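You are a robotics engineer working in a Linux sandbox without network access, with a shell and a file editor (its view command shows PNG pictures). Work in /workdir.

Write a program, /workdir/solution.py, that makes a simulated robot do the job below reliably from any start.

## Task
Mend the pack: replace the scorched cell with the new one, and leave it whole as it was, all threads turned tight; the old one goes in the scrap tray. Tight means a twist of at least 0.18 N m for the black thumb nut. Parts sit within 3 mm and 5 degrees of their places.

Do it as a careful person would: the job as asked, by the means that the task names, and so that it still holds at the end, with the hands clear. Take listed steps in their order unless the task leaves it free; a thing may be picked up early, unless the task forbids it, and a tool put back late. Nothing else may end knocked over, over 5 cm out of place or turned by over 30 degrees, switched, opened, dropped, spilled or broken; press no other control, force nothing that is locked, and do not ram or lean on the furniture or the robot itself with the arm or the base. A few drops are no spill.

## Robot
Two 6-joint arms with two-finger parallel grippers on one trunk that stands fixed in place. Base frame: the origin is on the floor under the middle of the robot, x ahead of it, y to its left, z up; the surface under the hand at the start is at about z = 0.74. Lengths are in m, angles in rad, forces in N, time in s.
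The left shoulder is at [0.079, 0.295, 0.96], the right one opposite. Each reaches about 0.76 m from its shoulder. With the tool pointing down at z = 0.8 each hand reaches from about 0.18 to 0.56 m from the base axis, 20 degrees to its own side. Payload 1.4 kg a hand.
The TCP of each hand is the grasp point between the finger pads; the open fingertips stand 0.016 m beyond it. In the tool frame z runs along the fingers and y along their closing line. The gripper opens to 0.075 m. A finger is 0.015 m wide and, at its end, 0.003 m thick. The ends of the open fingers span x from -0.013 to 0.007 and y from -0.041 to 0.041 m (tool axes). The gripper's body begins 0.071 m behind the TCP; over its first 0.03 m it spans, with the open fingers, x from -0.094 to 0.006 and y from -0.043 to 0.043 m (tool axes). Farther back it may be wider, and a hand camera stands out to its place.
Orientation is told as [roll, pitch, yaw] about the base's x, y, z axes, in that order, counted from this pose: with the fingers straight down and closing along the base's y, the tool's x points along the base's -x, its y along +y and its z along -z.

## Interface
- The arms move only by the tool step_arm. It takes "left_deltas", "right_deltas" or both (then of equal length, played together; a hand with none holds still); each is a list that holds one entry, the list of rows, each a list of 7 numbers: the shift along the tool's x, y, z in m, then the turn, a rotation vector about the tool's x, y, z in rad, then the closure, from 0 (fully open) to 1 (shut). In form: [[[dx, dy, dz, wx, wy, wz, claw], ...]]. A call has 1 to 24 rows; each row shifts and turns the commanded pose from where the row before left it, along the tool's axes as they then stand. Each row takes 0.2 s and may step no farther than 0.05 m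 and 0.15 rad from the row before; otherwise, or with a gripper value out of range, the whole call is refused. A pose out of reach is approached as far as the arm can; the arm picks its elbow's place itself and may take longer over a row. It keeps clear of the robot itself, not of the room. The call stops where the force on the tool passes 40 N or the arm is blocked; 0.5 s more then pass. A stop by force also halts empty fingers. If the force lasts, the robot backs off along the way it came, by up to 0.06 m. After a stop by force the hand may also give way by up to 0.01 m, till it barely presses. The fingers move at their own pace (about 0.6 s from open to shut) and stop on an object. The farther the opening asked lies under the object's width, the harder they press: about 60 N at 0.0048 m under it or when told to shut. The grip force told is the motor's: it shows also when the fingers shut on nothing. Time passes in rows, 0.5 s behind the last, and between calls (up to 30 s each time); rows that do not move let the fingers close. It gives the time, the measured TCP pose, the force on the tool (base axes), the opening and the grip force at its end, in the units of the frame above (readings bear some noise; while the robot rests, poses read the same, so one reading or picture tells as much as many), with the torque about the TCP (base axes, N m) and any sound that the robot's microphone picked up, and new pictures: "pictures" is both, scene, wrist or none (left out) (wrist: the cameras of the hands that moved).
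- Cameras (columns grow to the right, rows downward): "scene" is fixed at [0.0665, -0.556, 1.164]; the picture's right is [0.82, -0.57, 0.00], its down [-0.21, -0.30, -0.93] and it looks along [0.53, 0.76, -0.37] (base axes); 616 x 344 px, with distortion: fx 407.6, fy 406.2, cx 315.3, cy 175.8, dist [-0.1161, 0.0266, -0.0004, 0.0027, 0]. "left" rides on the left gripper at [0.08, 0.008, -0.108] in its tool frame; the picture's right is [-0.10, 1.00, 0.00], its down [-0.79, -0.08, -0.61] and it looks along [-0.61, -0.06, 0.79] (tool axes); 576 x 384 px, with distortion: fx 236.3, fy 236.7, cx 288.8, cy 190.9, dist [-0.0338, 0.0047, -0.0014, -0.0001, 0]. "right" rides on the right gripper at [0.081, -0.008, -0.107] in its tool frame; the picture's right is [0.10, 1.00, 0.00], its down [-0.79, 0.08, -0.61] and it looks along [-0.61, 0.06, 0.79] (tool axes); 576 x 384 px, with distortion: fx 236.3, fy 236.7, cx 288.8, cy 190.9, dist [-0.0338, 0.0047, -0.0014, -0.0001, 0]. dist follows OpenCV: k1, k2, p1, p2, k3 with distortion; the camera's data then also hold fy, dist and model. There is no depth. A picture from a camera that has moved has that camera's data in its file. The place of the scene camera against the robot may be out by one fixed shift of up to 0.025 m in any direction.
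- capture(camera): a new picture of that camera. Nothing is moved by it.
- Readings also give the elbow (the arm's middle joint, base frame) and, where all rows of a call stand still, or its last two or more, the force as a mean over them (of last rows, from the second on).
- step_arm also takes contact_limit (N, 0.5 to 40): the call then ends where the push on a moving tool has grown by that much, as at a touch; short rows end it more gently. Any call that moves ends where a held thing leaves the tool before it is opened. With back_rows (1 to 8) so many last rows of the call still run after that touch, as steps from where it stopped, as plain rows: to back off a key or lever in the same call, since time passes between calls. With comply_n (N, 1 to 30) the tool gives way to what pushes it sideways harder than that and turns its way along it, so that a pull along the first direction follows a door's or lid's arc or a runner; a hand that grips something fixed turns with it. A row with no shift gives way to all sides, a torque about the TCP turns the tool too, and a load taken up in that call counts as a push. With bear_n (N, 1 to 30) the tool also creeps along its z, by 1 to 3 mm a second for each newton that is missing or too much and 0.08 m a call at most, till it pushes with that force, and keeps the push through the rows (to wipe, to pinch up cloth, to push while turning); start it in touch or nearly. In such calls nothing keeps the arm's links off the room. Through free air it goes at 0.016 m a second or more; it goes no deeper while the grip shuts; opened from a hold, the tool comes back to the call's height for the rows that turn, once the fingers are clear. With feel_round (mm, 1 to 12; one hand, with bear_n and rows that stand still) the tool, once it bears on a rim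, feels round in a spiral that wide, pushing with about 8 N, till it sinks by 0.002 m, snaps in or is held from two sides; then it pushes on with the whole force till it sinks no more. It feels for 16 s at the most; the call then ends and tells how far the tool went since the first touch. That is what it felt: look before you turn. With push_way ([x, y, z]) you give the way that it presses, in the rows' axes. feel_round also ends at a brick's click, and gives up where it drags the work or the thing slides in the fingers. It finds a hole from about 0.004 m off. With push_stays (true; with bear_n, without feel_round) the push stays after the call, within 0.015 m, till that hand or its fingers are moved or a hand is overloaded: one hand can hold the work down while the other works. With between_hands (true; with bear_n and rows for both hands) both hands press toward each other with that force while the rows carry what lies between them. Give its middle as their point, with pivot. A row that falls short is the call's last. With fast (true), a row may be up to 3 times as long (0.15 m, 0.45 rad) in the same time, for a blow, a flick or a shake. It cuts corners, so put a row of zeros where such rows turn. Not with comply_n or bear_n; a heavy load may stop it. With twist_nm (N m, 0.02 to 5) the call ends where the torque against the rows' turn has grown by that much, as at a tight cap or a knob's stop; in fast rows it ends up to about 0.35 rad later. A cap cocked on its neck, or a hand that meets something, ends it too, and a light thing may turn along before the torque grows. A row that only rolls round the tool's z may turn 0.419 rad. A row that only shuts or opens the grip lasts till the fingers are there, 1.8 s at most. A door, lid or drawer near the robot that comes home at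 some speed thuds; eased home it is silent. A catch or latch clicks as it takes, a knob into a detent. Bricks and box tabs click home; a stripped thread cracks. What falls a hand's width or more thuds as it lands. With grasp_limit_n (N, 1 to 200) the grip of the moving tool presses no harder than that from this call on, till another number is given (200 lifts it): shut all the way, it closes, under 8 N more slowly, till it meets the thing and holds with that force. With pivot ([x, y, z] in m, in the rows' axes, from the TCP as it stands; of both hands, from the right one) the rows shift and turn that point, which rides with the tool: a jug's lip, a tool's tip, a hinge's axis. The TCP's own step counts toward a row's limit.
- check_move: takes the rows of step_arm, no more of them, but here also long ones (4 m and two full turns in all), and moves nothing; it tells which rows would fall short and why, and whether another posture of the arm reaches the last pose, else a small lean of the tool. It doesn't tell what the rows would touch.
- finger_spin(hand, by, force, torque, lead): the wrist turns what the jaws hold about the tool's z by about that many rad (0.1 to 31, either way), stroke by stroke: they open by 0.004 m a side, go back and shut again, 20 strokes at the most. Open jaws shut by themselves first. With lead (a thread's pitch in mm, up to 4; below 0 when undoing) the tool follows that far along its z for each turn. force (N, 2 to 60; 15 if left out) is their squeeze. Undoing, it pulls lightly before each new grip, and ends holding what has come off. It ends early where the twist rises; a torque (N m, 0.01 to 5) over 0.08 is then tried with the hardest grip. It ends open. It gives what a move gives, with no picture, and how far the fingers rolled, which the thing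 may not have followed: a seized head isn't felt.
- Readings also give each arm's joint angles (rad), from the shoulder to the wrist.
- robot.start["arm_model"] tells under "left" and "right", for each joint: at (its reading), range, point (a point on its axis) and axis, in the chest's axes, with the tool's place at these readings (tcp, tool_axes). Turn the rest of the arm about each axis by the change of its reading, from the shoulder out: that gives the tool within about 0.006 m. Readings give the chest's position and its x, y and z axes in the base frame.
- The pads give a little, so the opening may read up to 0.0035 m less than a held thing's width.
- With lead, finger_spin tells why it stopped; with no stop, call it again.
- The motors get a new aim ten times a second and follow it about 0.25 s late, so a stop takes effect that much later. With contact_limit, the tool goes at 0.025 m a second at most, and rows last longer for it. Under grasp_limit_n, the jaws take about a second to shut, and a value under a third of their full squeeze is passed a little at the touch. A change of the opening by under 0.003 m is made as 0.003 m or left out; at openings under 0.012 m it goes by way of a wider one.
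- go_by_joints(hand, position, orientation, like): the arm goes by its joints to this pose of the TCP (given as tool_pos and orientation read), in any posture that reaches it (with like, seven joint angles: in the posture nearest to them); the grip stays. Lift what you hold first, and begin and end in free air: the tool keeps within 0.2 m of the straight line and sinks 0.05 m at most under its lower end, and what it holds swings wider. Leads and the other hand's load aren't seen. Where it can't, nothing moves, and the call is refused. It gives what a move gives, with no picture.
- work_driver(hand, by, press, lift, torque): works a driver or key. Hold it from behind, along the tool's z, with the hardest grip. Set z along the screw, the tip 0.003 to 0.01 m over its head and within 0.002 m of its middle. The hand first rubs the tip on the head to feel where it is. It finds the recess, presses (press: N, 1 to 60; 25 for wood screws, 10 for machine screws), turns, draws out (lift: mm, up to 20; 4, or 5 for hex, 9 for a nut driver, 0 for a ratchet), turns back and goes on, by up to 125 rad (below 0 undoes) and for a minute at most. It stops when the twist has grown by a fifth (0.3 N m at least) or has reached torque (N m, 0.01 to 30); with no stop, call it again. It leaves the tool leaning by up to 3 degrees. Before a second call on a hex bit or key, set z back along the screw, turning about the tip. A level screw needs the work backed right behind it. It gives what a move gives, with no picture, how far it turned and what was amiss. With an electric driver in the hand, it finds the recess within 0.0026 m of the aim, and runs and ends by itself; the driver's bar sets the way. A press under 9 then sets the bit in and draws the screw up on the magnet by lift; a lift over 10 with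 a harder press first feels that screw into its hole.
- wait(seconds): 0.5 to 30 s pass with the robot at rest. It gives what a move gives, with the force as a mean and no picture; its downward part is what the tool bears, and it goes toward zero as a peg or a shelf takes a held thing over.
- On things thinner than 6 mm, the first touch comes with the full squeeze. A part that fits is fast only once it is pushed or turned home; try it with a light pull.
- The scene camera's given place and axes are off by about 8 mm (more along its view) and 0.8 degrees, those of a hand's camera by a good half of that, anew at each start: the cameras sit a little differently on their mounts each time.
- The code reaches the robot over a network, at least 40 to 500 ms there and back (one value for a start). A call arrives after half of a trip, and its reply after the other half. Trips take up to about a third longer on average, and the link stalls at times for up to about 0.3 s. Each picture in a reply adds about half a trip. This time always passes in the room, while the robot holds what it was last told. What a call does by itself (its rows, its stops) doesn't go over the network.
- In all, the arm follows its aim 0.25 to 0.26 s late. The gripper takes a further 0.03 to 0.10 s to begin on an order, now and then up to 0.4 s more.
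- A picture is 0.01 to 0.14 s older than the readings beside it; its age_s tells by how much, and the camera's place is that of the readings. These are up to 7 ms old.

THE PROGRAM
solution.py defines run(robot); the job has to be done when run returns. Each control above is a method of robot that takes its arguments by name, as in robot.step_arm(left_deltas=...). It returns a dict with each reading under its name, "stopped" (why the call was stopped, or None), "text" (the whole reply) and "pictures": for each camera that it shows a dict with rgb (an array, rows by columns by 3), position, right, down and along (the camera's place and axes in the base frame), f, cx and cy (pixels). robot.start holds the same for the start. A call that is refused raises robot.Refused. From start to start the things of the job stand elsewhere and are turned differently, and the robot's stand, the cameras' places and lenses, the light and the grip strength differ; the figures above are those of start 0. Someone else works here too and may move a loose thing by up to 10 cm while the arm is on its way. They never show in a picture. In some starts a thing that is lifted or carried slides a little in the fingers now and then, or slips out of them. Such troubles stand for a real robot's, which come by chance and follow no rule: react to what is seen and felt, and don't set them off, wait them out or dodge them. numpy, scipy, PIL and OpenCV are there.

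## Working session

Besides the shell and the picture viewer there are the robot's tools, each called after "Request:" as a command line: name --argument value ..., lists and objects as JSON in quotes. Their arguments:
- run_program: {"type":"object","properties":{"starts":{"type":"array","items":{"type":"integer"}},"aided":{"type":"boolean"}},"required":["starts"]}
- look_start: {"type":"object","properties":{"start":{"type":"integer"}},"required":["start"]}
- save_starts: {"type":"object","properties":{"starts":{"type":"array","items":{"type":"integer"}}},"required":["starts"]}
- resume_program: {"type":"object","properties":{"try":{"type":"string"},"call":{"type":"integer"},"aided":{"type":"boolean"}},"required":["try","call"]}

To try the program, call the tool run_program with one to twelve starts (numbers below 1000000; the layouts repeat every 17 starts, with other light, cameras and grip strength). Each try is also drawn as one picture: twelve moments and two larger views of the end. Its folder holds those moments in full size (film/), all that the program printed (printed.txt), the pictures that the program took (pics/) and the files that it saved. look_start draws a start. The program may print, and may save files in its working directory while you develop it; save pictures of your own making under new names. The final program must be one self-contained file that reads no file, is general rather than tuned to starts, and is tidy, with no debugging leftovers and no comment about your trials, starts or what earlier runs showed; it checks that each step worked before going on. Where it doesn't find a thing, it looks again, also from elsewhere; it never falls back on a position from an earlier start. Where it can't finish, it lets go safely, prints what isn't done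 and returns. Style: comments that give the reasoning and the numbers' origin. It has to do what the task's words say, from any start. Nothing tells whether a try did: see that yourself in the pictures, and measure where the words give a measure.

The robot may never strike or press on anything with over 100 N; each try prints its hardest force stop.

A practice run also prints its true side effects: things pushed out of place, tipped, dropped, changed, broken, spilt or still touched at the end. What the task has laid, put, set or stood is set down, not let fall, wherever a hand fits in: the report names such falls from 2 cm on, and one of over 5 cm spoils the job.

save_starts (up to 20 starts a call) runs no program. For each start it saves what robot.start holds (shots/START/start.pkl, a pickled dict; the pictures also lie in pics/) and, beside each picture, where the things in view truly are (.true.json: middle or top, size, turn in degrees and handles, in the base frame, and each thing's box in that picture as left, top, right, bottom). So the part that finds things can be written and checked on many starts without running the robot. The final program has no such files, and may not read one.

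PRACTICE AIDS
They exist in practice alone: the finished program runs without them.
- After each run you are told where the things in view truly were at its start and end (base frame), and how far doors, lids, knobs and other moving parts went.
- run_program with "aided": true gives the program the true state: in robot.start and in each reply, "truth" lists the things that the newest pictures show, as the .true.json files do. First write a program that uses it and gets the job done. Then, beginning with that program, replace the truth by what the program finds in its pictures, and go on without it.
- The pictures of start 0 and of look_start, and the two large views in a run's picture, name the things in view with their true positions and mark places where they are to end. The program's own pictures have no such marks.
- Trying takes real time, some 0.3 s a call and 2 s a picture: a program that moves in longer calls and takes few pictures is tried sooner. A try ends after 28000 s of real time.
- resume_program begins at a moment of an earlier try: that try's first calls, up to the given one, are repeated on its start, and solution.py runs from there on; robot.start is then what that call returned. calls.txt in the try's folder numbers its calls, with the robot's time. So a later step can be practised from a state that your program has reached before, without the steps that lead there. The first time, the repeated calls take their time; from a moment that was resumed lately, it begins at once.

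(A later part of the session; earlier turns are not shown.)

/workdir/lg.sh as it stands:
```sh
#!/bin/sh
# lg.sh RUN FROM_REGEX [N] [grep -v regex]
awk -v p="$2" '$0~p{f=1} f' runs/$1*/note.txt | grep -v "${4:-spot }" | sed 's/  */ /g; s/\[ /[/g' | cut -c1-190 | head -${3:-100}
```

Request:
run_program --starts '[18]' --aided true

```text
start 18: the program ran to its end; ended at 965 s after 529 calls; force stops 0; side effects: wr nut1 is still touched; picture: runs/021_start18/film.png
truly, at the start (base frame, m): green cell middle [0.49, 0.16, 0.784], turned -90.0 degrees; green cell middle [0.49, 0.13, 0.784], turned -90.0 degrees; green cell middle [0.49, 0.1, 0.784], turned -90.0 degrees; new cell middle [0.45, 0.266, 0.772], turned 69.0 degrees; green cell middle [0.49, 0.04, 0.784], turned -90.0 degrees; pack cover middle [0.49, 0.1, 0.824], turned -90.0 degrees; black thumb nut middle [0.49, 0.187, 0.844], turned -90.0 degrees; black thumb nut middle [0.49, 0.013, 0.844], turned -90.0 degrees; scorched cell middle [0.49, 0.07, 0.784], turned -90.0 degrees; scrap top [0.49, -0.17, 0.744], turned -90.0 degrees; five-cell pack base middle [0.49, 0.1, 0.797], turned -90.0 degrees; scrap tray middle [0.49, -0.17, 0.757], turned -90.0 degrees
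truly, at the end (base frame, m): green cell middle [0.49, 0.16, 0.784], turned -90.0 degrees; green cell middle [0.49, 0.13, 0.784], turned -90.0 degrees; green cell middle [0.49, 0.1, 0.784], turned -90.0 degrees; new cell middle [0.49, 0.07, 0.784], turned -18.0 degrees; green cell middle [0.49, 0.04, 0.784], turned -90.0 degrees; pack cover middle [0.49, 0.101, 0.824], turned -90.0 degrees; black thumb nut middle [0.391, 0.24, 0.748], turned -93.0 degrees; black thumb nut middle [0.194, 0.468, 0.993], turned -17.0 degrees; scorched cell middle [0.491, -0.17, 0.776], turned -166.0 degrees; scrap top [0.49, -0.17, 0.744], turned -90.0 degrees
While trying to take off the cover: the right nut isn't where it was.
While trying to take off the cover: the right nut isn't where it was.
While trying to take off the cover: the right nut isn't where it was.
While trying to take off the cover: the right nut isn't where it was.
While trying to take off the contact strip: the fingers missed the contact strip.
While trying to screw on the right nut: the right nut has shifted in the fingers.
While trying to screw on the right nut: there is no place to take the right nut anew.
While trying to screw on the right nut: there is no place to take the right nut anew.
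While trying to screw on the right nut: there is no place to take the right nut anew.
While trying to screw on the right nut: there is no place to take the right nut anew.
While trying to screw on the right nut: there is no place to take the right nut anew.
While trying to screw on the right nut: there is no place to take the right nut anew.
While trying to screw on the right nut: there is no place to take the right nut anew.
Not done: could not screw on the right nut, as it went wrong eight times.
```

```bash
cd /workdir && ./lg.sh 021 'set_down.right nut' 52 'xxx' | tail -38; echo ....; ./lg.sh 021 'persist.take off the contact' 40
```

```text
 524.7 c210 . l 1 <-101.0 -149.5 14.9 yaw 4 tilt 24 roll -0> lag [-0.2 0.4 2.2] w 26.9 F [-2.7 2.4 -0.4] Tz 0.02
 524.7 c210 -> False
 524.7 c210 let_go(0.0000)
 525.7 c211 . l 1 <-100.9 -149.7 13.7 yaw 4 tilt 24 roll -1> lag [-0.2 0.3 0.9] w 47.9 F [1.8 -2.8 -0.8] Tz -0.02
 526.5 c212 fit 184/205 48/60 207/217 view [0.1 0.1 -0.3] [0. 0. 0.]
 526.5 c212 look#44 left <-100.7 -149.7 13.5 yaw 4 tilt 24 roll -1> right nut True [-101.6 -150.2 -0.1 | 0.0 -0.0 -30.1]
 526.5 c212 -> None cpu 5.8
 526.5 c212 persist(take off the cover, take_off, cover)
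 526.5 c212 fetch(cover, Goals(35))
 526.5 c212 pick(cover, <0.0 0.0 13.0 yaw -90 tilt 25 roll 0>)
 531.3 c213 . l 17 <0.4 1.6 115.5 yaw -90 tilt 25 roll 0> lag [0.5 1.4 -0.5] w 47.9 F [4.8 -1.1 0.7] Tz 0.05
 532.4 c214 . l 1 <0.5 1.0 115.6 yaw -90 tilt 25 roll 0> lag [0.4 0.2 -0.2] w 67.8 F [-1.8 0.6 -0.6] Tz -0.02
 533.2 c215 fit 5/9 191/196 129/129 view [0.3 0.5 1. ] [-0.1 -0.2 0.2]
 533.2 c215 look#45 left <0.8 2.1 115.5 yaw -89 tilt 25 roll -0> cover True [0.6 -0.4 70.9 | -0.0 0.1 0.2]
 534.4 c216 . l 1 <0.8 -0.1 113.9 yaw -90 tilt 25 roll 0> lag [0.2 0.5 2. ] w 67.8 F [1. 0.6 1.4] Tz -0.02
 535.2 c217 fit 9/11 194/200 131/131 view [0.1 0.1 0.5] [0. -0.1 0.1]
 535.2 c217 look#46 left <1.0 0.3 114.0 yaw -90 tilt 25 roll 0> cover True [0.6 -0.7 70.6 | 0.1 0.1 0.2]
 535.2 c217 spot right nut 0.28 cpu 1.8
 535.2 c217 !! pick: Mishap the right nut isn't where it was
 535.2 c217 !! fetch: Mishap the right nut isn't where it was
 538.2 c218 . l 1 <0.8 0.3 113.8 yaw -90 tilt 25 roll 0> lag [-0. 0.5 1.7] w 67.8 F [-0.3 0.1 0.9] Tz -0.01
 538.2 c218 find(right nut)
 539.1 c219 . l 1 <-0.2 1.3 111.9 yaw -89 tilt 25 roll -0> lag [-1. 1.2 -1.9] w 67.8 F [5.3 -1.9 -1.2] Tz -0.01
 539.9 c220 fit 203/212 132/133 view [0.1 0.5 -0.6] [-0. 0.1 0. ]
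 539.9 c220 look#47 left <-0.7 1.1 111.2 yaw -90 tilt 25 roll -0>
 539.9 c220 spot right nut 0.28 cpu 1.8
 539.9 c220 use(left)
 545.2 c221 . l 12 <-71.0 -110.9 190.0 yaw -16 tilt 30 roll -0> lag [-0.7 -0.2 -0.5] w 67.8 F [4. -3.9 0.2] Tz -0.05
 546.2 c222 . l 1 <-70.6 -110.6 189.9 yaw -15 tilt 30 roll -0> lag [0.1 0.4 -0.6] w 74.8 F [0.6 -1.2 -1. ] Tz 0.0
 547.1 c223 fit 267/362 80/88 view [0.6 0.9 -0. ] [-0. 0. -0.1]
 547.1 c223 look#48 left <-71.1 -111.2 189.1 yaw -16 tilt 30 roll -0>
 547.1 c223 spot right nut 0.28 cpu 1.0
 547.1 c223 use(left)
 549.9 c224 . l 4 <-199.1 -99.7 200.8 yaw -30 tilt 1 roll -0> lag [0.7 -0.1 0.6] w 74.8 F [-4.1 4.3 -1.9] Tz 0.0
 550.7 c225 fit 194/236 126/187 view [-0.4 -0.3 -0.5] [0.2 -0.1 -0.1]
 550.7 c225 look#49 left <-198.2 -99.8 201.0 yaw -30 tilt 1 roll 0>
 550.7 c225 spot right nut 0.34 [-102.1 -149.4 -0.0 | 0.0 -0.1 -30.1] cpu 1.8
 550.7 c225 -> None cpu 5.6
....
 665.2 c294 persist(take off the contact strip, take_off, contact strip)
 665.2 c294 fetch(contact strip, Goals(22))
 665.2 c294 pick(contact strip, <0.0 0.0 12.0 yaw -90 tilt 25 roll 0>)
 668.6 c295 . l 10 <1.2 1.9 118.8 yaw -90 tilt 25 roll 1> lag [0.8 1.6 1.9] w 67.8 F [-6.2 1.3 -0.1] Tz 0.03
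 670.8 c296 . l 1 <2.4 1.4 119.7 yaw -90 tilt 25 roll 1> lag [1.6 0.3 2.1] w 36.7 F [-3.3 1.5 -0.4] Tz -0.01
 671.6 c297 fit 194/229 180/193 301/362 view [-0.4 0.6 0.7] [-0.1 -0.1 -0. ]
 671.6 c297 look#71 left <3.1 2.2 119.4 yaw -90 tilt 25 roll 1> contact strip True [0.7 -0.4 76.9 | 0.2 -0.1 0.1]
 673.0 c298 . l 1 <1.9 0.3 119.2 yaw -90 tilt 25 roll 1> lag [1.3 0.9 2.2] w 36.7 F [2. -0.5 1.1] Tz -0.01
 673.9 c299 fit 198/233 181/191 303/367 view [-0.3 0.2 0.5] [-0. -0. -0.]
 673.9 c299 look#72 left <2.2 0.8 119.2 yaw -90 tilt 25 roll 1> contact strip True [0.7 -0.7 76.8 | 0.1 -0.1 0.1]
 675.0 c300 . l 1 <0.4 -1.2 117.0 yaw -90 tilt 25 roll 0> lag [-0.1 -0.3 0.1] w 36.7 F [1.5 0.4 1.6] Tz 0.0
 676.1 c301 . l 2 <0.3 -1.3 90.1 yaw -90 tilt 25 roll 0> lag [-0.1 -0.6 1.2] w 36.7 F [0.1 -0.3 0.8] Tz 0.0
 677.0 c302 fit 221/265 169/206 290/364 view [-0.1 0.1 0.4] [-0.1 -0. -0. ]
 677.0 c302 look#73 left <0.5 -1.0 90.0 yaw -90 tilt 25 roll 0> contact strip True [0.7 -0.7 77.0 | 0.1 -0.2 0.1]
 678.3 c303 . l 1 <0.3 -0.4 89.0 yaw -90 tilt 25 roll 0> lag [-0.3 0.3 0.1] w 36.7 F [0.8 -0.5 1.5] Tz 0.01
 680.1 c304 . l 1 <0.2 -1.3 86.8 yaw -90 tilt 25 roll 0> lag [-0.3 -0.4 -2.1] w 21.2 F [-0.1 0.4 -0.6] Tz -0.01
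 681.1 c305 . l 1 <-0.0 -1.4 86.7 yaw -90 tilt 25 roll 0> lag [-0.5 -0.5 -2.3] w 37.4 F [-1.8 0.9 -0.6] Tz -0.04
 681.1 c305 !! pick: Mishap the fingers missed the contact strip
 681.1 c305 !! fetch: Mishap the fingers missed the contact strip
 682.2 c306 . l 1 <0.1 -1.3 86.8 yaw -90 tilt 25 roll 0> lag [-0.4 -0.3 -2.2] w 48.3 F [-1.8 0.3 -0.9] Tz 0.02
 682.2 c306 fetch(contact strip, Goals(24))
 682.2 c306 pick(contact strip, <0.0 0.0 12.0 yaw -90 tilt 25 roll 0>)
 683.8 c307 . l 3 <-0.0 -1.8 113.2 yaw -90 tilt 25 roll -0> lag [-0.6 -1. -3.7] w 48.3 F [2.2 0.1 -2. ] Tz 0.0
 685.2 c308 . l 1 <-0.3 -1.5 114.0 yaw -90 tilt 25 roll -0> lag [-0.5 -0.3 -1.4] w 36.3 F [-2.8 -0.1 -1.1] Tz 0.04
 686.0 c309 fit 209/256 219/239 318/380 view [-0.2 0.4 -0.3] [-0. 0.1 -0. ]
 686.0 c309 look#74 left <-0.2 -1.9 113.8 yaw -90 tilt 25 roll -0> contact strip True [0.2 -0.5 76.9 | 0.1 -0.1 -0.0]
 687.3 c310 . l 1 <-0.2 -1.2 114.9 yaw -90 tilt 25 roll -0> lag [-0.3 -0.6 -1.9] w 36.3 F [3. 0.1 -0.9] Tz -0.02
 688.4 c311 fit 204/253 218/238 319/382 view [0.1 0.2 -0.4] [0. 0.1 0. ]
 688.4 c311 look#75 left <-0.5 -1.6 114.7 yaw -90 tilt 25 roll -0> contact strip True [0.1 -0.4 76.8 | 0.1 -0.2 0.0]
 689.8 c312 . l 2 <-0.4 -1.3 90.6 yaw -90 tilt 25 roll -0> lag [-0.5 -0.9 1.5] w 36.3 F [0.3 -0.9 1.7] Tz 0.03
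 690.6 c313 fit 209/263 200/245 297/379 view [0. -0.8 -0.3] [-0. 0. -0.]
 690.6 c313 look#76 left <-0.5 -1.9 91.1 yaw -90 tilt 25 roll -0> contact strip True [0.2 -0.5 77.1 | 0.2 -0.2 -0.0]
 691.9 c314 . l 1 <-0.5 -1.4 86.8 yaw -90 tilt 25 roll 0> lag [-0.6 -0.8 -2.2] w 36.3 F [3.8 -1.4 -0.5] Tz -0.02
 692.9 c315 . l 1 <-0.7 0.1 87.5 yaw -90 tilt 25 roll 0> lag [-0.8 0.6 -1.5] w 36.3 F [-3.4 0.1 0. ] Tz -0.02
 693.8 c316 . l 1 <1.9 -0.3 90.4 yaw -90 tilt 25 roll 0> lag [1.8 0.2 1.3] w 36.3 F [-6.3 2.3 0.3] Tz -0.02
 694.6 c317 . l 1 <-0.8 -0.7 88.5 yaw -90 tilt 25 roll 0> lag [-0.9 -0.2 -0.5] w 36.3 F [3.9 -1.8 -0.1] Tz -0.02
 696.8 c318 . l 1 <0.1 -0.0 89.4 yaw -90 tilt 25 roll 0> lag [-0. 0.4 0.3] w 17.6 F [5.1 -1.6 2.3] Tz 0.01
 697.9 c319 . l 2 <-0.3 0.1 94.5 yaw -90 tilt 25 roll 0> lag [-0.4 0.1 -2.8] w 17.6 F [2.3 -0.5 -1.4] Tz 0.0
 699.2 c320 . l 2 <-0.3 0.5 103.6 yaw -90 tilt 25 roll 0> lag [-0.5 0.5 -1.7] w 17.6 F [7.2 -2.5 -0.7] Tz -0.02
 700.2 c321 . l 2 <-0.7 0.2 109.9 yaw -90 tilt 25 roll 0> lag [-0.9 0.2 -3.4] w 17.6 F [0. -0.1 -3.4] Tz -0.02
```

```bash
cd /workdir && ./lg.sh 021 'persist.put the scorched' 200 'spot \| fit \|-> None\|best_goal' | cut -c1-150 | cut -d' ' -f3-
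```

```text
c340 persist(put the scorched cell in the tray, outer, scorched cell)
c340 scrap(scorched cell)
c340 fetch(scorched cell, Goals(15))
c340 use(right)
c341 . l 13 <-294.9 367.4 259.7 yaw 47 tilt 3 roll 2> lag [0.5 -0.3 -0.3] w 74.5 F [1.6 1.3 0.4] Tz 0.03
c341 pick(scorched cell, <0.0 0.0 50.0 yaw 75 tilt 30 roll 0>)
c342 . r 19 <0.7 -29.7 94.4 yaw 75 tilt 30 roll -0> lag [0.7 0.3 4.5] w 75.0 F [-7.5 -5.5 -0.4] Tz 0.02
c343 . r 1 <0.4 -29.7 91.1 yaw 75 tilt 30 roll -0> lag [0.1 0.1 -0.6] w 46.0 F [4.8 3. 0. ] Tz -0.02
c344 look#82 right <0.5 -30.5 90.4 yaw 75 tilt 30 roll -0> scorched cell True [-0.1 -30.4 11.6 | -0.0 -0.1 0.0]
c345 . r 1 <1.4 -28.8 92.7 yaw 75 tilt 30 roll -0> lag [1.6 1.5 3.1] w 46.0 F [3.6 2.7 2. ] Tz 0.0
c346 look#83 right <1.2 -28.5 92.8 yaw 75 tilt 30 roll -0> scorched cell True [-0.2 -30.8 11.8 | -0.0 -0.0 0.0]
c347 . r 1 <0.4 -30.9 89.0 yaw 75 tilt 30 roll 0> lag [0.7 -0.1 -0.7] w 46.0 F [-3.1 -2.4 -1.1] Tz -0.05
c348 . r 2 <-0.8 -31.7 61.8 yaw 75 tilt 30 roll 0> lag [-0.3 -0.8 0.2] w 46.0 F [-6.1 -4.9 -0.2] Tz -0.04
c349 look#84 right <-0.7 -30.9 62.5 yaw 75 tilt 30 roll 0> scorched cell True [-0.1 -30.9 11.7 | -0.3 -0.1 0.0]
c350 . r 1 <0.0 -29.9 61.8 yaw 75 tilt 30 roll -0> lag [0.2 0.9 0.2] w 46.0 F [-4.9 -2.9 -0.1] Tz -0.01
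c351 . r 1 <-0.2 -30.8 59.7 yaw 75 tilt 29 roll 0> lag [0.1 0.1 -1.7] w 25.2 F [-5.8 -4.4 0.1] Tz -0.01
c352 . r 2 <0.1 -31.0 64.7 yaw 75 tilt 29 roll 0> lag [0.3 -0.1 -3.5] w 25.2 F [-3.3 -2.3 -1.9] Tz 0.02
c353 . r 2 <-0.3 -31.3 71.1 yaw 75 tilt 29 roll 0> lag [-0. -0.5 -5.6] w 25.2 F [-0.4 0.8 -2.3] Tz 0.02
c354 . r 2 <-0.8 -31.3 79.6 yaw 75 tilt 29 roll 0> lag [-0.6 -0.4 -5.6] w 25.2 F [-0.9 -0.7 -3.5] Tz 0.01
c355 . r 2 <-0.2 -30.6 89.9 yaw 75 tilt 29 roll 0> lag [0. 0.2 -3.8] w 25.2 F [7.6 5.4 -0.7] Tz 0.01
c356 . r 2 <-0.8 -30.8 96.5 yaw 75 tilt 29 roll 0> lag [-0.7 0. -5.7] w 25.2 F [-0.1 -0.8 -1.6] Tz 0.02
c357 . r 2 <0.5 -30.9 107.0 yaw 75 tilt 29 roll 0> lag [0.7 -0.1 -3.8] w 25.2 F [-1.9 -1.3 -2.5] Tz 0.0
c358 . r 2 <-0.7 -31.2 114.2 yaw 75 tilt 29 roll -0> lag [-0.6 -0.4 -5.1] w 25.2 F [-3.2 -2.6 -2.3] Tz 0.01
c359 . r 2 <-0.1 -30.6 125.1 yaw 75 tilt 29 roll -0> lag [0. 0.2 -2.7] w 25.2 F [-6.1 -4. -2.4] Tz 0.03
c360 look#85 right <1.7 -31.6 126.8 yaw 75 tilt 29 roll -1> HELD [2.5 -30.0 79.6 | 0.6 -0.6 -0.2] slid [0.3 1.8 0.8 | 1.0 0.0 -0.0]
c360 -> [0.6 -273.6 4.0 | 0.0 0.0 -75.0]
c360 -> [0.6 -273.6 4.0 | 0.0 0.0 -75.0] cpu 3.8
c360 set_down(scorched cell, [0.6 -273.6 4.0 | 0.0 0.0 -75.0])
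c361 . r 12 <-1.8 -272.5 120.1 yaw 1 tilt 28 roll -0> lag [-1.1 0.3 -4. ] w 25.2 F [4.7 1.8 -1.9] Tz 0.02
c362 look#86 right <-2.3 -272.2 118.6 yaw 1 tilt 28 roll -0> scrap tray True [-1.3 -270.6 0.5 | -0.2 -0.3 -0.2] HELD [-1.2 -271.9 71.4 | -0.0 0
c363 . r 3 <-2.2 -270.9 82.0 yaw 0 tilt 29 roll -0> lag [0.4 -0.4 0.6] w 25.2 F [0.4 -0.4 1.7] Tz 0.02
c364 look#87 right <-2.0 -271.3 81.3 yaw 0 tilt 29 roll -0> scrap tray True [-0.1 -270.3 -0.0 | -0.1 -0.2 -0.2] HELD [-0.3 -271.0 33.9 | 0.2 0.
c365 . r 2 <-1.5 -270.2 62.2 yaw 0 tilt 29 roll -0> lag [0.3 0. 0.8] w 25.2 F [0.7 -0.6 1.6] Tz 0.06
c365 lower([-0.2 -270.3 4.0 | 0.0 0.0 -75.0], array(11,))
c366 . r 1 <-1.2 -270.0 58.1 yaw 0 tilt 29 roll -0> lag [0.5 0.2 0.7] w 25.2 F [-0.3 0.5 1.2] Tz 0.01
c367 . r 1 <-2.6 -270.2 55.2 yaw 0 tilt 29 roll -0> lag [-0.8 0. 0.8] w 25.2 F [1.3 -0.4 0. ] Tz 0.03
c368 . r 1 <-2.3 -270.6 52.2 yaw -0 tilt 29 roll -0> lag [-0.5 -0.3 -0.7] w 25.2 F [-2.9 -3.1 0.5] Tz 0.05
c369 . r 1 <-0.9 -271.0 51.8 yaw -0 tilt 29 roll -0> lag [0.9 -0.8 0.4] w 25.2 F [-6.2 -1.6 2.7] Tz 0.0
c370 . r 1 <-1.2 -270.0 51.6 yaw -0 tilt 29 roll -0> lag [0.6 0.3 1.7] w 25.2 F [-2.8 -0.8 4.9] Tz 0.07
c371 . r 1 <-1.1 -270.5 51.2 yaw -0 tilt 29 roll -0> lag [0.7 -0.2 2.8] w 25.2 F [-0.9 0. 9.7] Tz -0.01
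c372 . r 1 <-1.1 -270.1 51.8 yaw -0 tilt 29 roll -0> lag [0.6 0.2 1. ] w 25.2 F [0.5 0. 4.6] Tz 0.01
c372 -> False
c372 let_go(0.0040)
c373 . r 1 <-0.9 -270.1 52.0 yaw -0 tilt 29 roll -0> lag [0.8 0.1 1.2] w 46.2 F [-0.7 0.5 0.1] Tz 0.0
c374 look#88 right <-1.3 -270.8 52.2 yaw -0 tilt 29 roll -0> scorched cell True [2.8 -270.3 3.3 | 0.0 -0.6 -75.2]
c374 persist(put in the new cell, outer, new cell)
c374 put_back(new cell)
c374 fetch(new cell, Goals(1))
c374 use(left)
c375 . r 16 <-292.3 -560.5 258.6 yaw -48 tilt 2 roll 0> lag [-0.9 0.7 -2.9] w 46.2 F [0.5 -0.4 -0.5] Tz -0.01
c375 pick(new cell, <0.0 0.0 50.0 yaw -0 tilt 20 roll 0>)
c376 . l 10 <-41.2 166.2 85.4 yaw -3 tilt 20 roll 0> lag [-1.3 -0.3 0.6] w 74.5 F [-2.8 1. 0.9] Tz -0.07
c377 . l 1 <-40.6 165.5 84.7 yaw -3 tilt 20 roll -0> lag [-0.2 -0.8 -0.3] w 47.7 F [0.3 0.9 0.5] Tz -0.01
c378 look#89 left <-40.4 166.2 84.8 yaw -3 tilt 20 roll 0> new cell True [-39.1 166.1 -0.4 | -0.0 0.0 -2.6]
c379 . l 1 <-39.7 165.5 78.3 yaw -3 tilt 20 roll 0> lag [-0.6 -0.6 0.7] w 47.7 F [-1.8 0.3 1.4] Tz 0.02
c380 look#90 left <-39.5 165.6 78.4 yaw -3 tilt 20 roll 0> new cell True [-39.2 166.1 -0.3 | -0.0 -0.0 -2.6]
c381 . l 2 <-38.4 165.7 50.5 yaw -3 tilt 20 roll -0> lag [0.9 -0.3 0.9] w 47.7 F [0.3 -0.4 2. ] Tz 0.0
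c382 look#91 left <-38.6 165.4 50.5 yaw -3 tilt 20 roll -0> new cell True [-39.3 166.3 -0.1 | -0.0 0.1 -2.6]
c383 . l 1 <-38.9 165.5 50.0 yaw -3 tilt 20 roll -0> lag [0.3 -0.6 0.1] w 47.7 F [0.2 -0.3 0.9] Tz 0.02
c384 . l 1 <-38.6 165.8 50.1 yaw -3 tilt 20 roll -0> lag [0.6 -0.3 0.2] w 25.2 F [-1.2 -0.2 0.9] Tz 0.0
c385 . l 2 <-38.3 165.5 54.5 yaw -3 tilt 20 roll -0> lag [0.3 -0.3 -3. ] w 25.2 F [-0.8 0.4 -2.3] Tz 0.0
c386 . l 2 <-39.3 165.5 62.4 yaw -3 tilt 20 roll -0> lag [-0.7 -0.2 -2.7] w 25.2 F [-0.6 0.2 -3.4] Tz 0.0
c387 look#92 left <-39.7 165.4 62.1 yaw -3 tilt 20 roll -0> HELD [-40.4 165.7 12.1 | 0.3 0.3 -2.7] slid [0.3 0.3 0.2 | 0.3 -0.1 -0.0]
c387 -> [0.0 -30.0 12.0 | -0.0 -0.0 -90.0]
c387 -> [0.0 -30.0 12.0 | -0.0 -0.0 -90.0]
c387 insert(new cell, [0.0 -30.0 12.0 | -0.0 -0.0 -90.0])
c388 . l 16 <-44.3 -30.7 131.4 yaw -89 tilt 20 roll -0> lag [0.5 0.2 1. ] w 25.2 F [-4.2 2.7 -2.1] Tz 0.04
c389 look#93 left <-43.8 -29.8 131.5 yaw -90 tilt 20 roll -0> HELD [-43.5 -29.1 81.7 | 0.6 -0.3 -89.5] slid [0.0 0.3 0.4 | 0.5 0.1 0.0]
c390 . l 2 <0.0 -30.5 138.9 yaw -90 tilt 20 roll -0> lag [0. 0.8 -0.2] w 25.2 F [-7.8 2.1 -2.5] Tz 0.01
c391 look#94 left <-0.1 -30.7 138.7 yaw -90 tilt 20 roll -1> HELD [-0.2 -29.7 88.9 | 0.4 0.4 -89.8] slid [-0.1 0.3 0.3 | 0.5 0.3 -0.0]
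c392 . l 1 <-0.9 -29.4 133.0 yaw -90 tilt 20 roll -1> lag [-1.1 1.1 0.1] w 25.2 F [1.2 -0.8 0. ] Tz -0.02
c393 . l 1 <0.7 -30.2 130.9 yaw -90 tilt 20 roll -0> lag [0.6 0.3 -2. ] w 25.2 F [2.8 -1.8 -0.1] Tz 0.01
c393 lower([0.0 -30.0 12.0 | -0.0 -0.0 -90.0], array(8,))
c394 . l 1 <-0.6 -29.7 126.9 yaw -90 tilt 20 roll -1> lag [-0.7 0.8 -2.9] w 25.2 F [-1.6 -0.1 -2.4] Tz -0.02
c395 . l 1 <0.9 -30.4 125.5 yaw -90 tilt 20 roll -0> lag [0.8 0.1 -0.4] w 25.2 F [3.7 -2.4 0.5] Tz -0.03
c396 . l 1 <0.1 -30.2 120.1 yaw -90 tilt 20 roll -0> lag [-0.1 0.3 -1.8] w 25.2 F [-6.3 3.2 -2.4] Tz 0.01
c397 . l 1 <1.0 -30.9 118.4 yaw -90 tilt 20 roll -0> lag [0.8 -0.4 0.5] w 25.2 F [0. 0.2 0.4] Tz 0.02
c398 . l 1 <0.7 -30.5 113.3 yaw -90 tilt 20 roll -1> lag [0.5 0. -0.6] w 25.2 F [2.9 -0.8 -0.9] Tz 0.04
c399 . l 1 <-0.1 -30.2 109.6 yaw -90 tilt 21 roll -1> lag [-0.2 0.3 -0.1] w 25.2 F [-3.7 0.8 0. ] Tz 0.02
c400 . l 1 <0.2 -30.7 107.0 yaw -90 tilt 21 roll -1> lag [0.1 -0.2 1.2] w 25.2 F [0.9 -0.4 0.3] Tz 0.03
c401 . l 1 <0.2 -30.4 102.7 yaw -90 tilt 21 roll -1> lag [0.1 0.1 0.9] w 25.2 F [-0.5 -0.2 0. ] Tz 0.03
c401 -> True
c402 . l 1 <0.5 -30.8 98.7 yaw -90 tilt 21 roll -1> lag [0.4 -0.2 0.7] w 25.2 F [-0.3 0.1 -0.2] Tz 0.0
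c403 look#95 left <0.3 -30.9 98.6 yaw -90 tilt 21 roll -1> HELD [-0.1 -30.5 48.7 | -0.3 0.1 -90.1] slid [-0.3 0.3 0.3 | 0.5 0.4 -0.0]
c404 . l 2 <0.5 -30.9 92.3 yaw -90 tilt 21 roll -0> lag [0.3 -0.4 -0.4] w 25.2 F [-0.7 0.6 0.1] Tz -0.01
c405 . l 1 <-0.3 -31.4 91.5 yaw -90 tilt 21 roll -1> lag [-0.5 -0.9 -1.2] w 25.2 F [3.7 -0.6 -0.6] Tz -0.01
c406 . l 1 <-0.2 -30.5 91.2 yaw -90 tilt 21 roll -1> lag [-0.4 0. -1.4] w 25.2 F [1.7 -1. 0.2] Tz 0.03
c406 lower([0.0 -30.0 12.0 | -0.0 -0.0 -90.0], array(7,))
c407 . l 1 <-0.0 -30.4 91.0 yaw -90 tilt 21 roll -1> lag [-0.2 0.1 -0.2] w 25.2 F [-2.6 0.1 -1. ] Tz 0.02
c408 . l 1 <-0.0 -31.1 90.0 yaw -90 tilt 21 roll -1> lag [-0.1 -0.6 0.3] w 25.2 F [0.2 0.8 0. ] Tz 0.01
c409 . l 1 <0.6 -31.1 88.5 yaw -90 tilt 20 roll -0> lag [0.5 -0.6 0.3] w 25.2 F [0.7 -0.2 -0.3] Tz 0.01
c410 . l 1 <0.1 -30.9 86.5 yaw -90 tilt 21 roll -0> lag [-0. -0.4 -0.1] w 25.2 F [2.5 -1.3 -0.6] Tz -0.01
c411 . l 1 <0.2 -30.4 85.2 yaw -90 tilt 21 roll -1> lag [0.1 0.1 0.1] w 25.2 F [-1.7 0.5 0.7] Tz 0.02
c412 . l 1 <0.0 -30.3 84.5 yaw -90 tilt 21 roll -1> lag [-0.1 0.2 0.9] w 25.2 F [-0.6 0. 0.1] Tz -0.01
c413 . l 1 <0.3 -30.3 82.2 yaw -90 tilt 21 roll -1> lag [0.2 0.2 0.1] w 25.2 F [-1.6 0.8 0.1] Tz -0.02
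c413 -> True
c413 lower([0.0 -30.0 12.0 | -0.0 -0.0 -90.0], array(4,), 20)
c414 . l 1 <-0.1 -30.7 79.6 yaw -90 tilt 21 roll -1> lag [-0.3 -0.2 0.5] w 25.2 F [0.6 -0.2 0.4] Tz -0.01
c415 . l 1 <0.4 -30.6 75.8 yaw -90 tilt 21 roll -1> lag [0.2 -0. 0.2] w 25.2 F [1.3 -0.6 1.3] Tz -0.01
c416 . l 1 <0.3 -30.7 71.8 yaw -90 tilt 20 roll -0> lag [0.2 -0.2 -0.3] w 25.2 F [-4.1 1.2 0.4] Tz -0.01
c417 . l 1 <0.2 -30.5 69.0 yaw -90 tilt 21 roll -1> lag [0.1 -0. 0.4] w 25.0 F [1.8 -1.7 -0.4] Tz 0.01
c417 -> True
c417 lower([0.0 -30.0 12.0 | -0.0 -0.0 -90.0], array(10,), 20)
c418 . l 1 <0.2 -30.2 66.2 yaw -90 tilt 21 roll -1> lag [0.1 0.3 1.3] w 25.0 F [-0.5 -0.7 1.3] Tz -0.02
c419 . l 1 <-0.1 -30.3 63.6 yaw -90 tilt 21 roll -1> lag [-0.2 0.2 0.2] w 25.0 F [-2.6 1.5 0.9] Tz 0.02
c420 . l 1 <-0.1 -30.7 62.3 yaw -90 tilt 21 roll -1> lag [-0.2 -0.2 0.4] w 25.0 F [-4.6 2.4 -0.6] Tz -0.01
c421 . l 1 <-0.1 -30.4 61.8 yaw -90 tilt 21 roll -1> lag [-0.2 0.1 1.4] w 25.0 F [3.4 -0.8 3.6] Tz 0.04
c422 . l 1 <-0.1 -30.8 61.0 yaw -90 tilt 21 roll -1> lag [-0.2 -0.2 2.2] w 25.0 F [-2.8 0.7 3.2] Tz 0.01
c422 -> False
c423 look#96 left <-0.2 -30.5 61.7 yaw -90 tilt 21 roll -1> HELD [-0.4 -28.5 10.3 | 2.1 2.2 -90.2] slid [0.0 -0.0 0.0 | -0.0 -0.0 0.0]
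c423 let_go(0.0120)
c424 . l 1 <-0.9 -30.0 58.5 yaw -90 tilt 21 roll -0> lag [-1.1 0.4 -0.9] w 46.0 F [2.7 -1.2 0.2] Tz -0.02
c425 look#97 left <-1.2 -29.9 57.8 yaw -90 tilt 21 roll -0> new cell True [-0.8 -30.1 12.0 | 0.1 0.1 -90.2]
c425 persist(put in the contact strip, outer, contact strip)
c425 put_back(contact strip)
c425 fetch(contact strip, Goals(1))
c425 pick(contact strip, <0.0 0.0 12.0 yaw -90 tilt 25 roll 0>)
c426 . l 7 <-121.8 38.7 83.4 yaw -70 tilt 25 roll 0> lag [-2.1 -0.5 -1.7] w 46.0 F [4. -0.9 -0.1] Tz -0.04
c427 . l 1 <-121.8 39.2 83.6 yaw -70 tilt 25 roll 0> lag [-1.5 0.3 -1. ] w 37.0 F [1.9 -0.7 -1.2] Tz -0.01
c428 look#98 left <-122.1 39.9 83.2 yaw -70 tilt 25 roll 0> contact strip True [-120.3 39.5 -0.5 | 0.1 -0.1 20.0]
c429 . l 3 <-119.7 39.3 40.8 yaw -70 tilt 25 roll 0> lag [0.1 0.1 0.9] w 37.0 F [0.2 0.2 2.4] Tz -0.01
c430 look#99 left <-119.8 39.0 40.6 yaw -70 tilt 25 roll 0> contact strip True [-120.3 39.6 -0.3 | 0.1 -0.0 20.1]
c431 . l 2 <-119.1 39.5 12.2 yaw -70 tilt 25 roll 0> lag [1.1 -0.1 0.5] w 37.0 F [-0.5 0.2 1.9] Tz 0.03
c432 look#100 left <-119.2 39.4 12.1 yaw -70 tilt 25 roll 0> contact strip True [-120.0 39.3 -0.5 | 0.0 -0.1 20.2]
c433 . l 1 <-119.8 39.5 11.9 yaw -70 tilt 25 roll 0> lag [0.3 0.2 0.4] w 37.0 F [1.2 -1.1 2. ] Tz 0.02
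c434 . l 1 <-119.2 39.0 11.0 yaw -70 tilt 25 roll 0> lag [0.9 -0.3 -0.5] w 17.6 F [-0.8 0. 0.5] Tz 0.02
c435 . l 2 <-119.6 39.1 15.8 yaw -70 tilt 25 roll 0> lag [-0.3 0.1 -2.6] w 17.6 F [0.3 -0.3 -3.1] Tz 0.02
c436 . l 2 <-119.1 38.6 24.1 yaw -70 tilt 25 roll 1> lag [0.1 -0.4 -1.9] w 17.6 F [2.5 -1.3 -2.4] Tz 0.0
c437 look#101 left <-119.0 39.4 23.7 yaw -70 tilt 25 roll 1> HELD [-119.1 39.9 12.7 | 0.1 -0.4 20.0] slid [-0.0 -0.1 0.6 | 0.1 -0.1 -0.2]
c437 -> [0.0 0.0 77.0 | 0.0 0.0 0.0]
c437 -> [0.0 0.0 77.0 | 0.0 0.0 0.0]
c437 insert(contact strip, [0.0 0.0 77.0 | 0.0 0.0 0.0])
c438 . l 9 <-45.0 0.4 119.6 yaw -89 tilt 25 roll 0> lag [-0.4 1. -0.8] w 17.6 F [-4.5 1.4 -1.1] Tz 0.06
c439 look#102 left <-45.0 0.4 119.7 yaw -89 tilt 25 roll 1> HELD [-44.9 0.6 108.4 | 0.1 -0.5 0.6] slid [0.0 -0.3 0.2 | 0.0 -0.1 0.0]
c440 . l 2 <0.9 1.1 127.2 yaw -89 tilt 25 roll 0> lag [0.8 1.5 -0.3] w 17.6 F [-5.8 0.4 -1.4] Tz 0.05
c441 look#103 left <0.4 0.8 127.2 yaw -89 tilt 25 roll 0> HELD [0.5 1.6 116.4 | 0.6 -0.1 0.4] slid [0.1 0.2 0.8 | 0.3 -0.1 -0.1]
c442 . l 2 <-0.1 0.2 123.4 yaw -90 tilt 25 roll -0> lag [-0.1 0.9 1.1] w 17.6 F [-0.2 0.1 0.6] Tz 0.05
c443 look#104 left <-0.0 0.3 123.3 yaw -90 tilt 25 roll -0> HELD [0.0 1.1 112.5 | 0.4 0.2 0.2] slid [0.1 0.1 0.7 | 0.3 -0.0 -0.1]
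c444 . l 2 <-0.1 -0.1 117.9 yaw -90 tilt 25 roll -0> lag [-0.1 0.6 1.1] w 17.6 F [-0.9 -0.3 -0.1] Tz -0.02
c445 . l 1 <-0.3 -0.6 114.7 yaw -90 tilt 25 roll 0> lag [-0.3 0.1 -2.1] w 17.6 F [4.9 -1.3 -1.2] Tz 0.02
c445 lower([0.0 0.0 77.0 | 0.0 0.0 0.0], array(7,))
c446 . l 1 <-0.0 -0.0 113.5 yaw -90 tilt 25 roll 0> lag [0. 0.6 -1.8] w 17.6 F [5.2 -1.5 -0.9] Tz 0.06
c447 . l 1 <-0.2 -0.3 112.9 yaw -90 tilt 25 roll 0> lag [-0.2 0.3 -0.9] w 17.6 F [-1.3 0.1 -1.2] Tz 0.02
c448 . l 1 <-0.2 -0.7 113.1 yaw -90 tilt 25 roll 0> lag [-0.1 -0.1 0.8] w 17.6 F [-3.4 0.5 -0.4] Tz -0.03
c449 . l 1 <-0.3 -0.7 111.9 yaw -90 tilt 25 roll 0> lag [-0.2 -0.1 1.1] w 17.6 F [0.1 0. 0. ] Tz 0.0
c450 . l 1 <-0.0 -0.7 109.9 yaw -90 tilt 25 roll -0> lag [0.1 -0.1 0.6] w 17.6 F [2.2 0.4 0.3] Tz 0.01
c451 . l 1 <-0.1 -0.4 107.6 yaw -90 tilt 25 roll 0> lag [0. 0.2 -0.2] w 17.6 F [1.9 1. -0.2] Tz 0.02
c452 . l 1 <0.3 -0.9 106.9 yaw -90 tilt 25 roll 0> lag [0.4 -0.2 0.6] w 17.6 F [-1.2 0.4 -0.9] Tz 0.02
c452 -> True
c452 lower([0.0 0.0 77.0 | 0.0 0.0 0.0], array(4,), 20)
c453 . l 1 <-0.6 -1.1 104.0 yaw -90 tilt 25 roll 0> lag [-0.6 -0.4 0.7] w 17.6 F [1.4 -0.7 0.1] Tz 0.01
c454 . l 1 <-0.2 -0.8 100.4 yaw -90 tilt 25 roll 0> lag [-0.1 -0.2 0.6] w 17.6 F [-7.7 1.9 -0.5] Tz 0.0
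c455 . l 1 <-0.3 -1.7 98.0 yaw -90 tilt 25 roll 0> lag [-0.2 -1.1 1.7] w 17.6 F [1.2 0.2 0.7] Tz 0.02
c456 . l 1 <-0.1 -1.3 94.3 yaw -90 tilt 25 roll 0> lag [0. -0.7 1.5] w 17.6 F [-0.6 0.7 1. ] Tz -0.01
c456 -> True
c456 lower([0.0 0.0 77.0 | 0.0 0.0 0.0], array(10,), 20)
c457 . l 1 <0.0 -1.2 92.5 yaw -90 tilt 25 roll 0> lag [0.1 -0.5 1.7] w 17.6 F [-0.5 0.9 -0.1] Tz -0.03
c458 . l 1 <0.3 -0.4 90.6 yaw -90 tilt 25 roll -0> lag [0.4 0.3 1.3] w 17.6 F [-0.1 -0.1 0.9] Tz 0.02
c459 . l 1 <-0.1 -0.5 89.8 yaw -90 tilt 25 roll -0> lag [0. 0.2 2. ] w 17.6 F [0.5 0.7 0.8] Tz -0.03
c460 . l 1 <-0.1 -1.4 88.3 yaw -90 tilt 25 roll 0> lag [-0. -0.7 1.9] w 17.6 F [3.6 -2.1 2.8] Tz 0.01
c461 . l 1 <-0.0 -0.8 87.5 yaw -90 tilt 25 roll -0> lag [0.1 -0.1 2.7] w 17.6 F [-5. 1.6 2.8] Tz 0.08
c462 . l 1 <-0.0 -0.8 87.5 yaw -90 tilt 25 roll -0> lag [0.1 -0.2 4.2] w 17.6 F [4.5 -0.8 6.1] Tz 0.06
c463 . l 1 <-0.0 -0.9 87.0 yaw -90 tilt 25 roll -0> lag [0.1 -0.3 5.2] w 17.6 F [-3.4 0.4 7. ] Tz 0.01
c463 -> False
c464 look#105 left <0.3 -1.3 87.9 yaw -90 tilt 25 roll 0> HELD [0.4 -1.0 76.9 | 0.1 -0.1 0.2] slid [0.1 -0.2 0.5 | 0.3 -0.2 0.1]
c464 let_go(0.0770)
c465 . l 1 <-0.4 -1.2 84.6 yaw -90 tilt 25 roll 0> lag [-0.5 -0.3 2. ] w 36.7 F [0.8 0.4 1.2] Tz -0.02
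c466 look#106 left <-0.3 -0.5 83.8 yaw -90 tilt 25 roll 0> contact strip True [-0.4 -1.0 77.2 | 0.2 -0.2 0.1]
c466 persist(put in the cover, outer, cover)
c466 put_back(cover)
c466 fetch(cover, Goals(1))
c466 pick(cover, <0.0 0.0 13.0 yaw -90 tilt 25 roll 0>)
c467 . l 8 <-170.0 0.4 85.1 yaw -70 tilt 25 roll -0> lag [0.4 -0.1 0.2] w 36.7 F [2.2 -1.4 -1.6] Tz -0.04
c468 . l 1 <-170.4 1.2 85.3 yaw -70 tilt 25 roll -0> lag [-0.1 0.8 0.2] w 67.6 F [2.3 -1.2 -0.4] Tz -0.03
c469 look#107 left <-170.3 2.2 85.2 yaw -70 tilt 24 roll -0> cover True [-170.2 0.8 -0.5 | 0.3 -0.0 20.1]
c470 . l 3 <-169.4 1.5 41.3 yaw -70 tilt 25 roll 0> lag [0.5 1. 0.8] w 67.6 F [-1.2 0. 1.9] Tz -0.03
c471 look#108 left <-169.8 1.4 41.6 yaw -70 tilt 25 roll 0> cover True [-170.2 0.8 -0.7 | 0.1 -0.0 20.1]
c472 . l 2 <-168.9 1.2 13.3 yaw -70 tilt 25 roll 0> lag [1.3 0.4 1.1] w 67.6 F [0.2 -0.2 1.9] Tz 0.0
c473 look#109 left <-169.3 1.1 13.4 yaw -70 tilt 25 roll 0> cover True [-170.3 1.0 -0.7 | 0.0 0.0 20.0]
c474 . l 1 <-170.0 2.6 11.6 yaw -70 tilt 25 roll 0> lag [0.2 1.5 -0.8] w 67.6 F [0.4 -0.5 1.5] Tz 0.0
c475 . l 1 <-171.0 1.9 11.6 yaw -70 tilt 25 roll 0> lag [-0.8 0.9 -0.8] w 67.6 F [-1.3 0.1 1. ] Tz 0.0
c476 . l 1 <-168.9 0.5 12.7 yaw -70 tilt 25 roll 0> lag [1.4 -0.5 0.3] w 67.6 F [-1.8 0.7 0.3] Tz 0.02
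c477 . l 1 <-168.9 0.9 12.3 yaw -70 tilt 25 roll 0> lag [1.4 -0.1 -0. ] w 67.6 F [0. -0.6 1.2] Tz 0.0
c478 . l 1 <-169.9 0.9 12.4 yaw -70 tilt 25 roll -0> lag [0.4 -0.1 0.1] w 47.9 F [-0.4 0.2 0.5] Tz 0.03
c479 . l 2 <-171.4 1.4 18.2 yaw -70 tilt 25 roll -0> lag [-1.4 0.5 -1.6] w 47.9 F [-0.2 -0.1 -2.9] Tz -0.01
c480 . l 2 <-170.5 0.8 25.9 yaw -70 tilt 25 roll -0> lag [-0.5 -0.2 -1.4] w 47.9 F [0.2 -0.2 -4.2] Tz 0.0
c481 look#110 left <-170.6 1.0 25.9 yaw -70 tilt 25 roll -0> HELD [-170.8 1.2 12.9 | 0.3 0.3 20.0] slid [-0.2 -0.0 0.1 | 0.0 0.0 -0.0]
c481 -> [0.0 0.0 71.0 | 0.0 0.0 0.0]
c481 -> [0.0 0.0 71.0 | 0.0 0.0 0.0]
c481 insert(cover, [0.0 0.0 71.0 | 0.0 0.0 0.0])
c482 . l 10 <-45.1 1.1 120.4 yaw -90 tilt 25 roll -0> lag [-0.3 1.8 -0.6] w 47.9 F [-5.2 1.1 -1.3] Tz 0.03
c483 look#111 left <-44.6 1.8 120.6 yaw -89 tilt 25 roll -0> HELD [-44.7 2.2 107.7 | 0.5 0.1 0.6] slid [-0.1 0.0 0.1 | 0.0 0.1 -0.0]
c484 . l 2 <0.0 0.5 128.8 yaw -90 tilt 25 roll -0> lag [0.1 1.2 -0.1] w 47.9 F [-6.6 0.9 -2.2] Tz 0.04
c485 look#112 left <0.5 0.5 129.0 yaw -90 tilt 25 roll -0> HELD [0.4 0.8 116.0 | 0.3 0.1 0.1] slid [-0.1 -0.0 0.1 | 0.0 0.0 -0.0]
c486 . l 3 <-0.3 0.6 116.9 yaw -90 tilt 25 roll -0> lag [-0.5 0.8 -1.6] w 47.9 F [3.6 -1.2 0.2] Tz 0.02
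c487 look#113 left <-0.3 0.7 116.9 yaw -90 tilt 25 roll -0> HELD [-0.5 0.9 103.9 | 0.1 0.0 0.2] slid [-0.1 -0.1 0.1 | 0.0 0.0 -0.0]
c488 . l 2 <0.1 1.0 112.6 yaw -90 tilt 25 roll 0> lag [-0.1 1.2 -0.4] w 47.9 F [1.1 -0.8 0.1] Tz 0.03
c489 . l 1 <-0.2 -0.1 112.9 yaw -90 tilt 25 roll 0> lag [-0.4 0.1 -0.1] w 47.9 F [-3. 0.9 -1. ] Tz 0.0
c490 . l 1 <-0.2 -0.1 112.9 yaw -90 tilt 25 roll 0> lag [-0.4 0.1 -0.1] w 47.9 F [-3.7 1. -2. ] Tz 0.0
c491 . l 1 <1.7 -1.2 113.1 yaw -90 tilt 25 roll -0> lag [1.6 -1. 0.1] w 47.9 F [-4.3 1.6 -0.2] Tz 0.0
```

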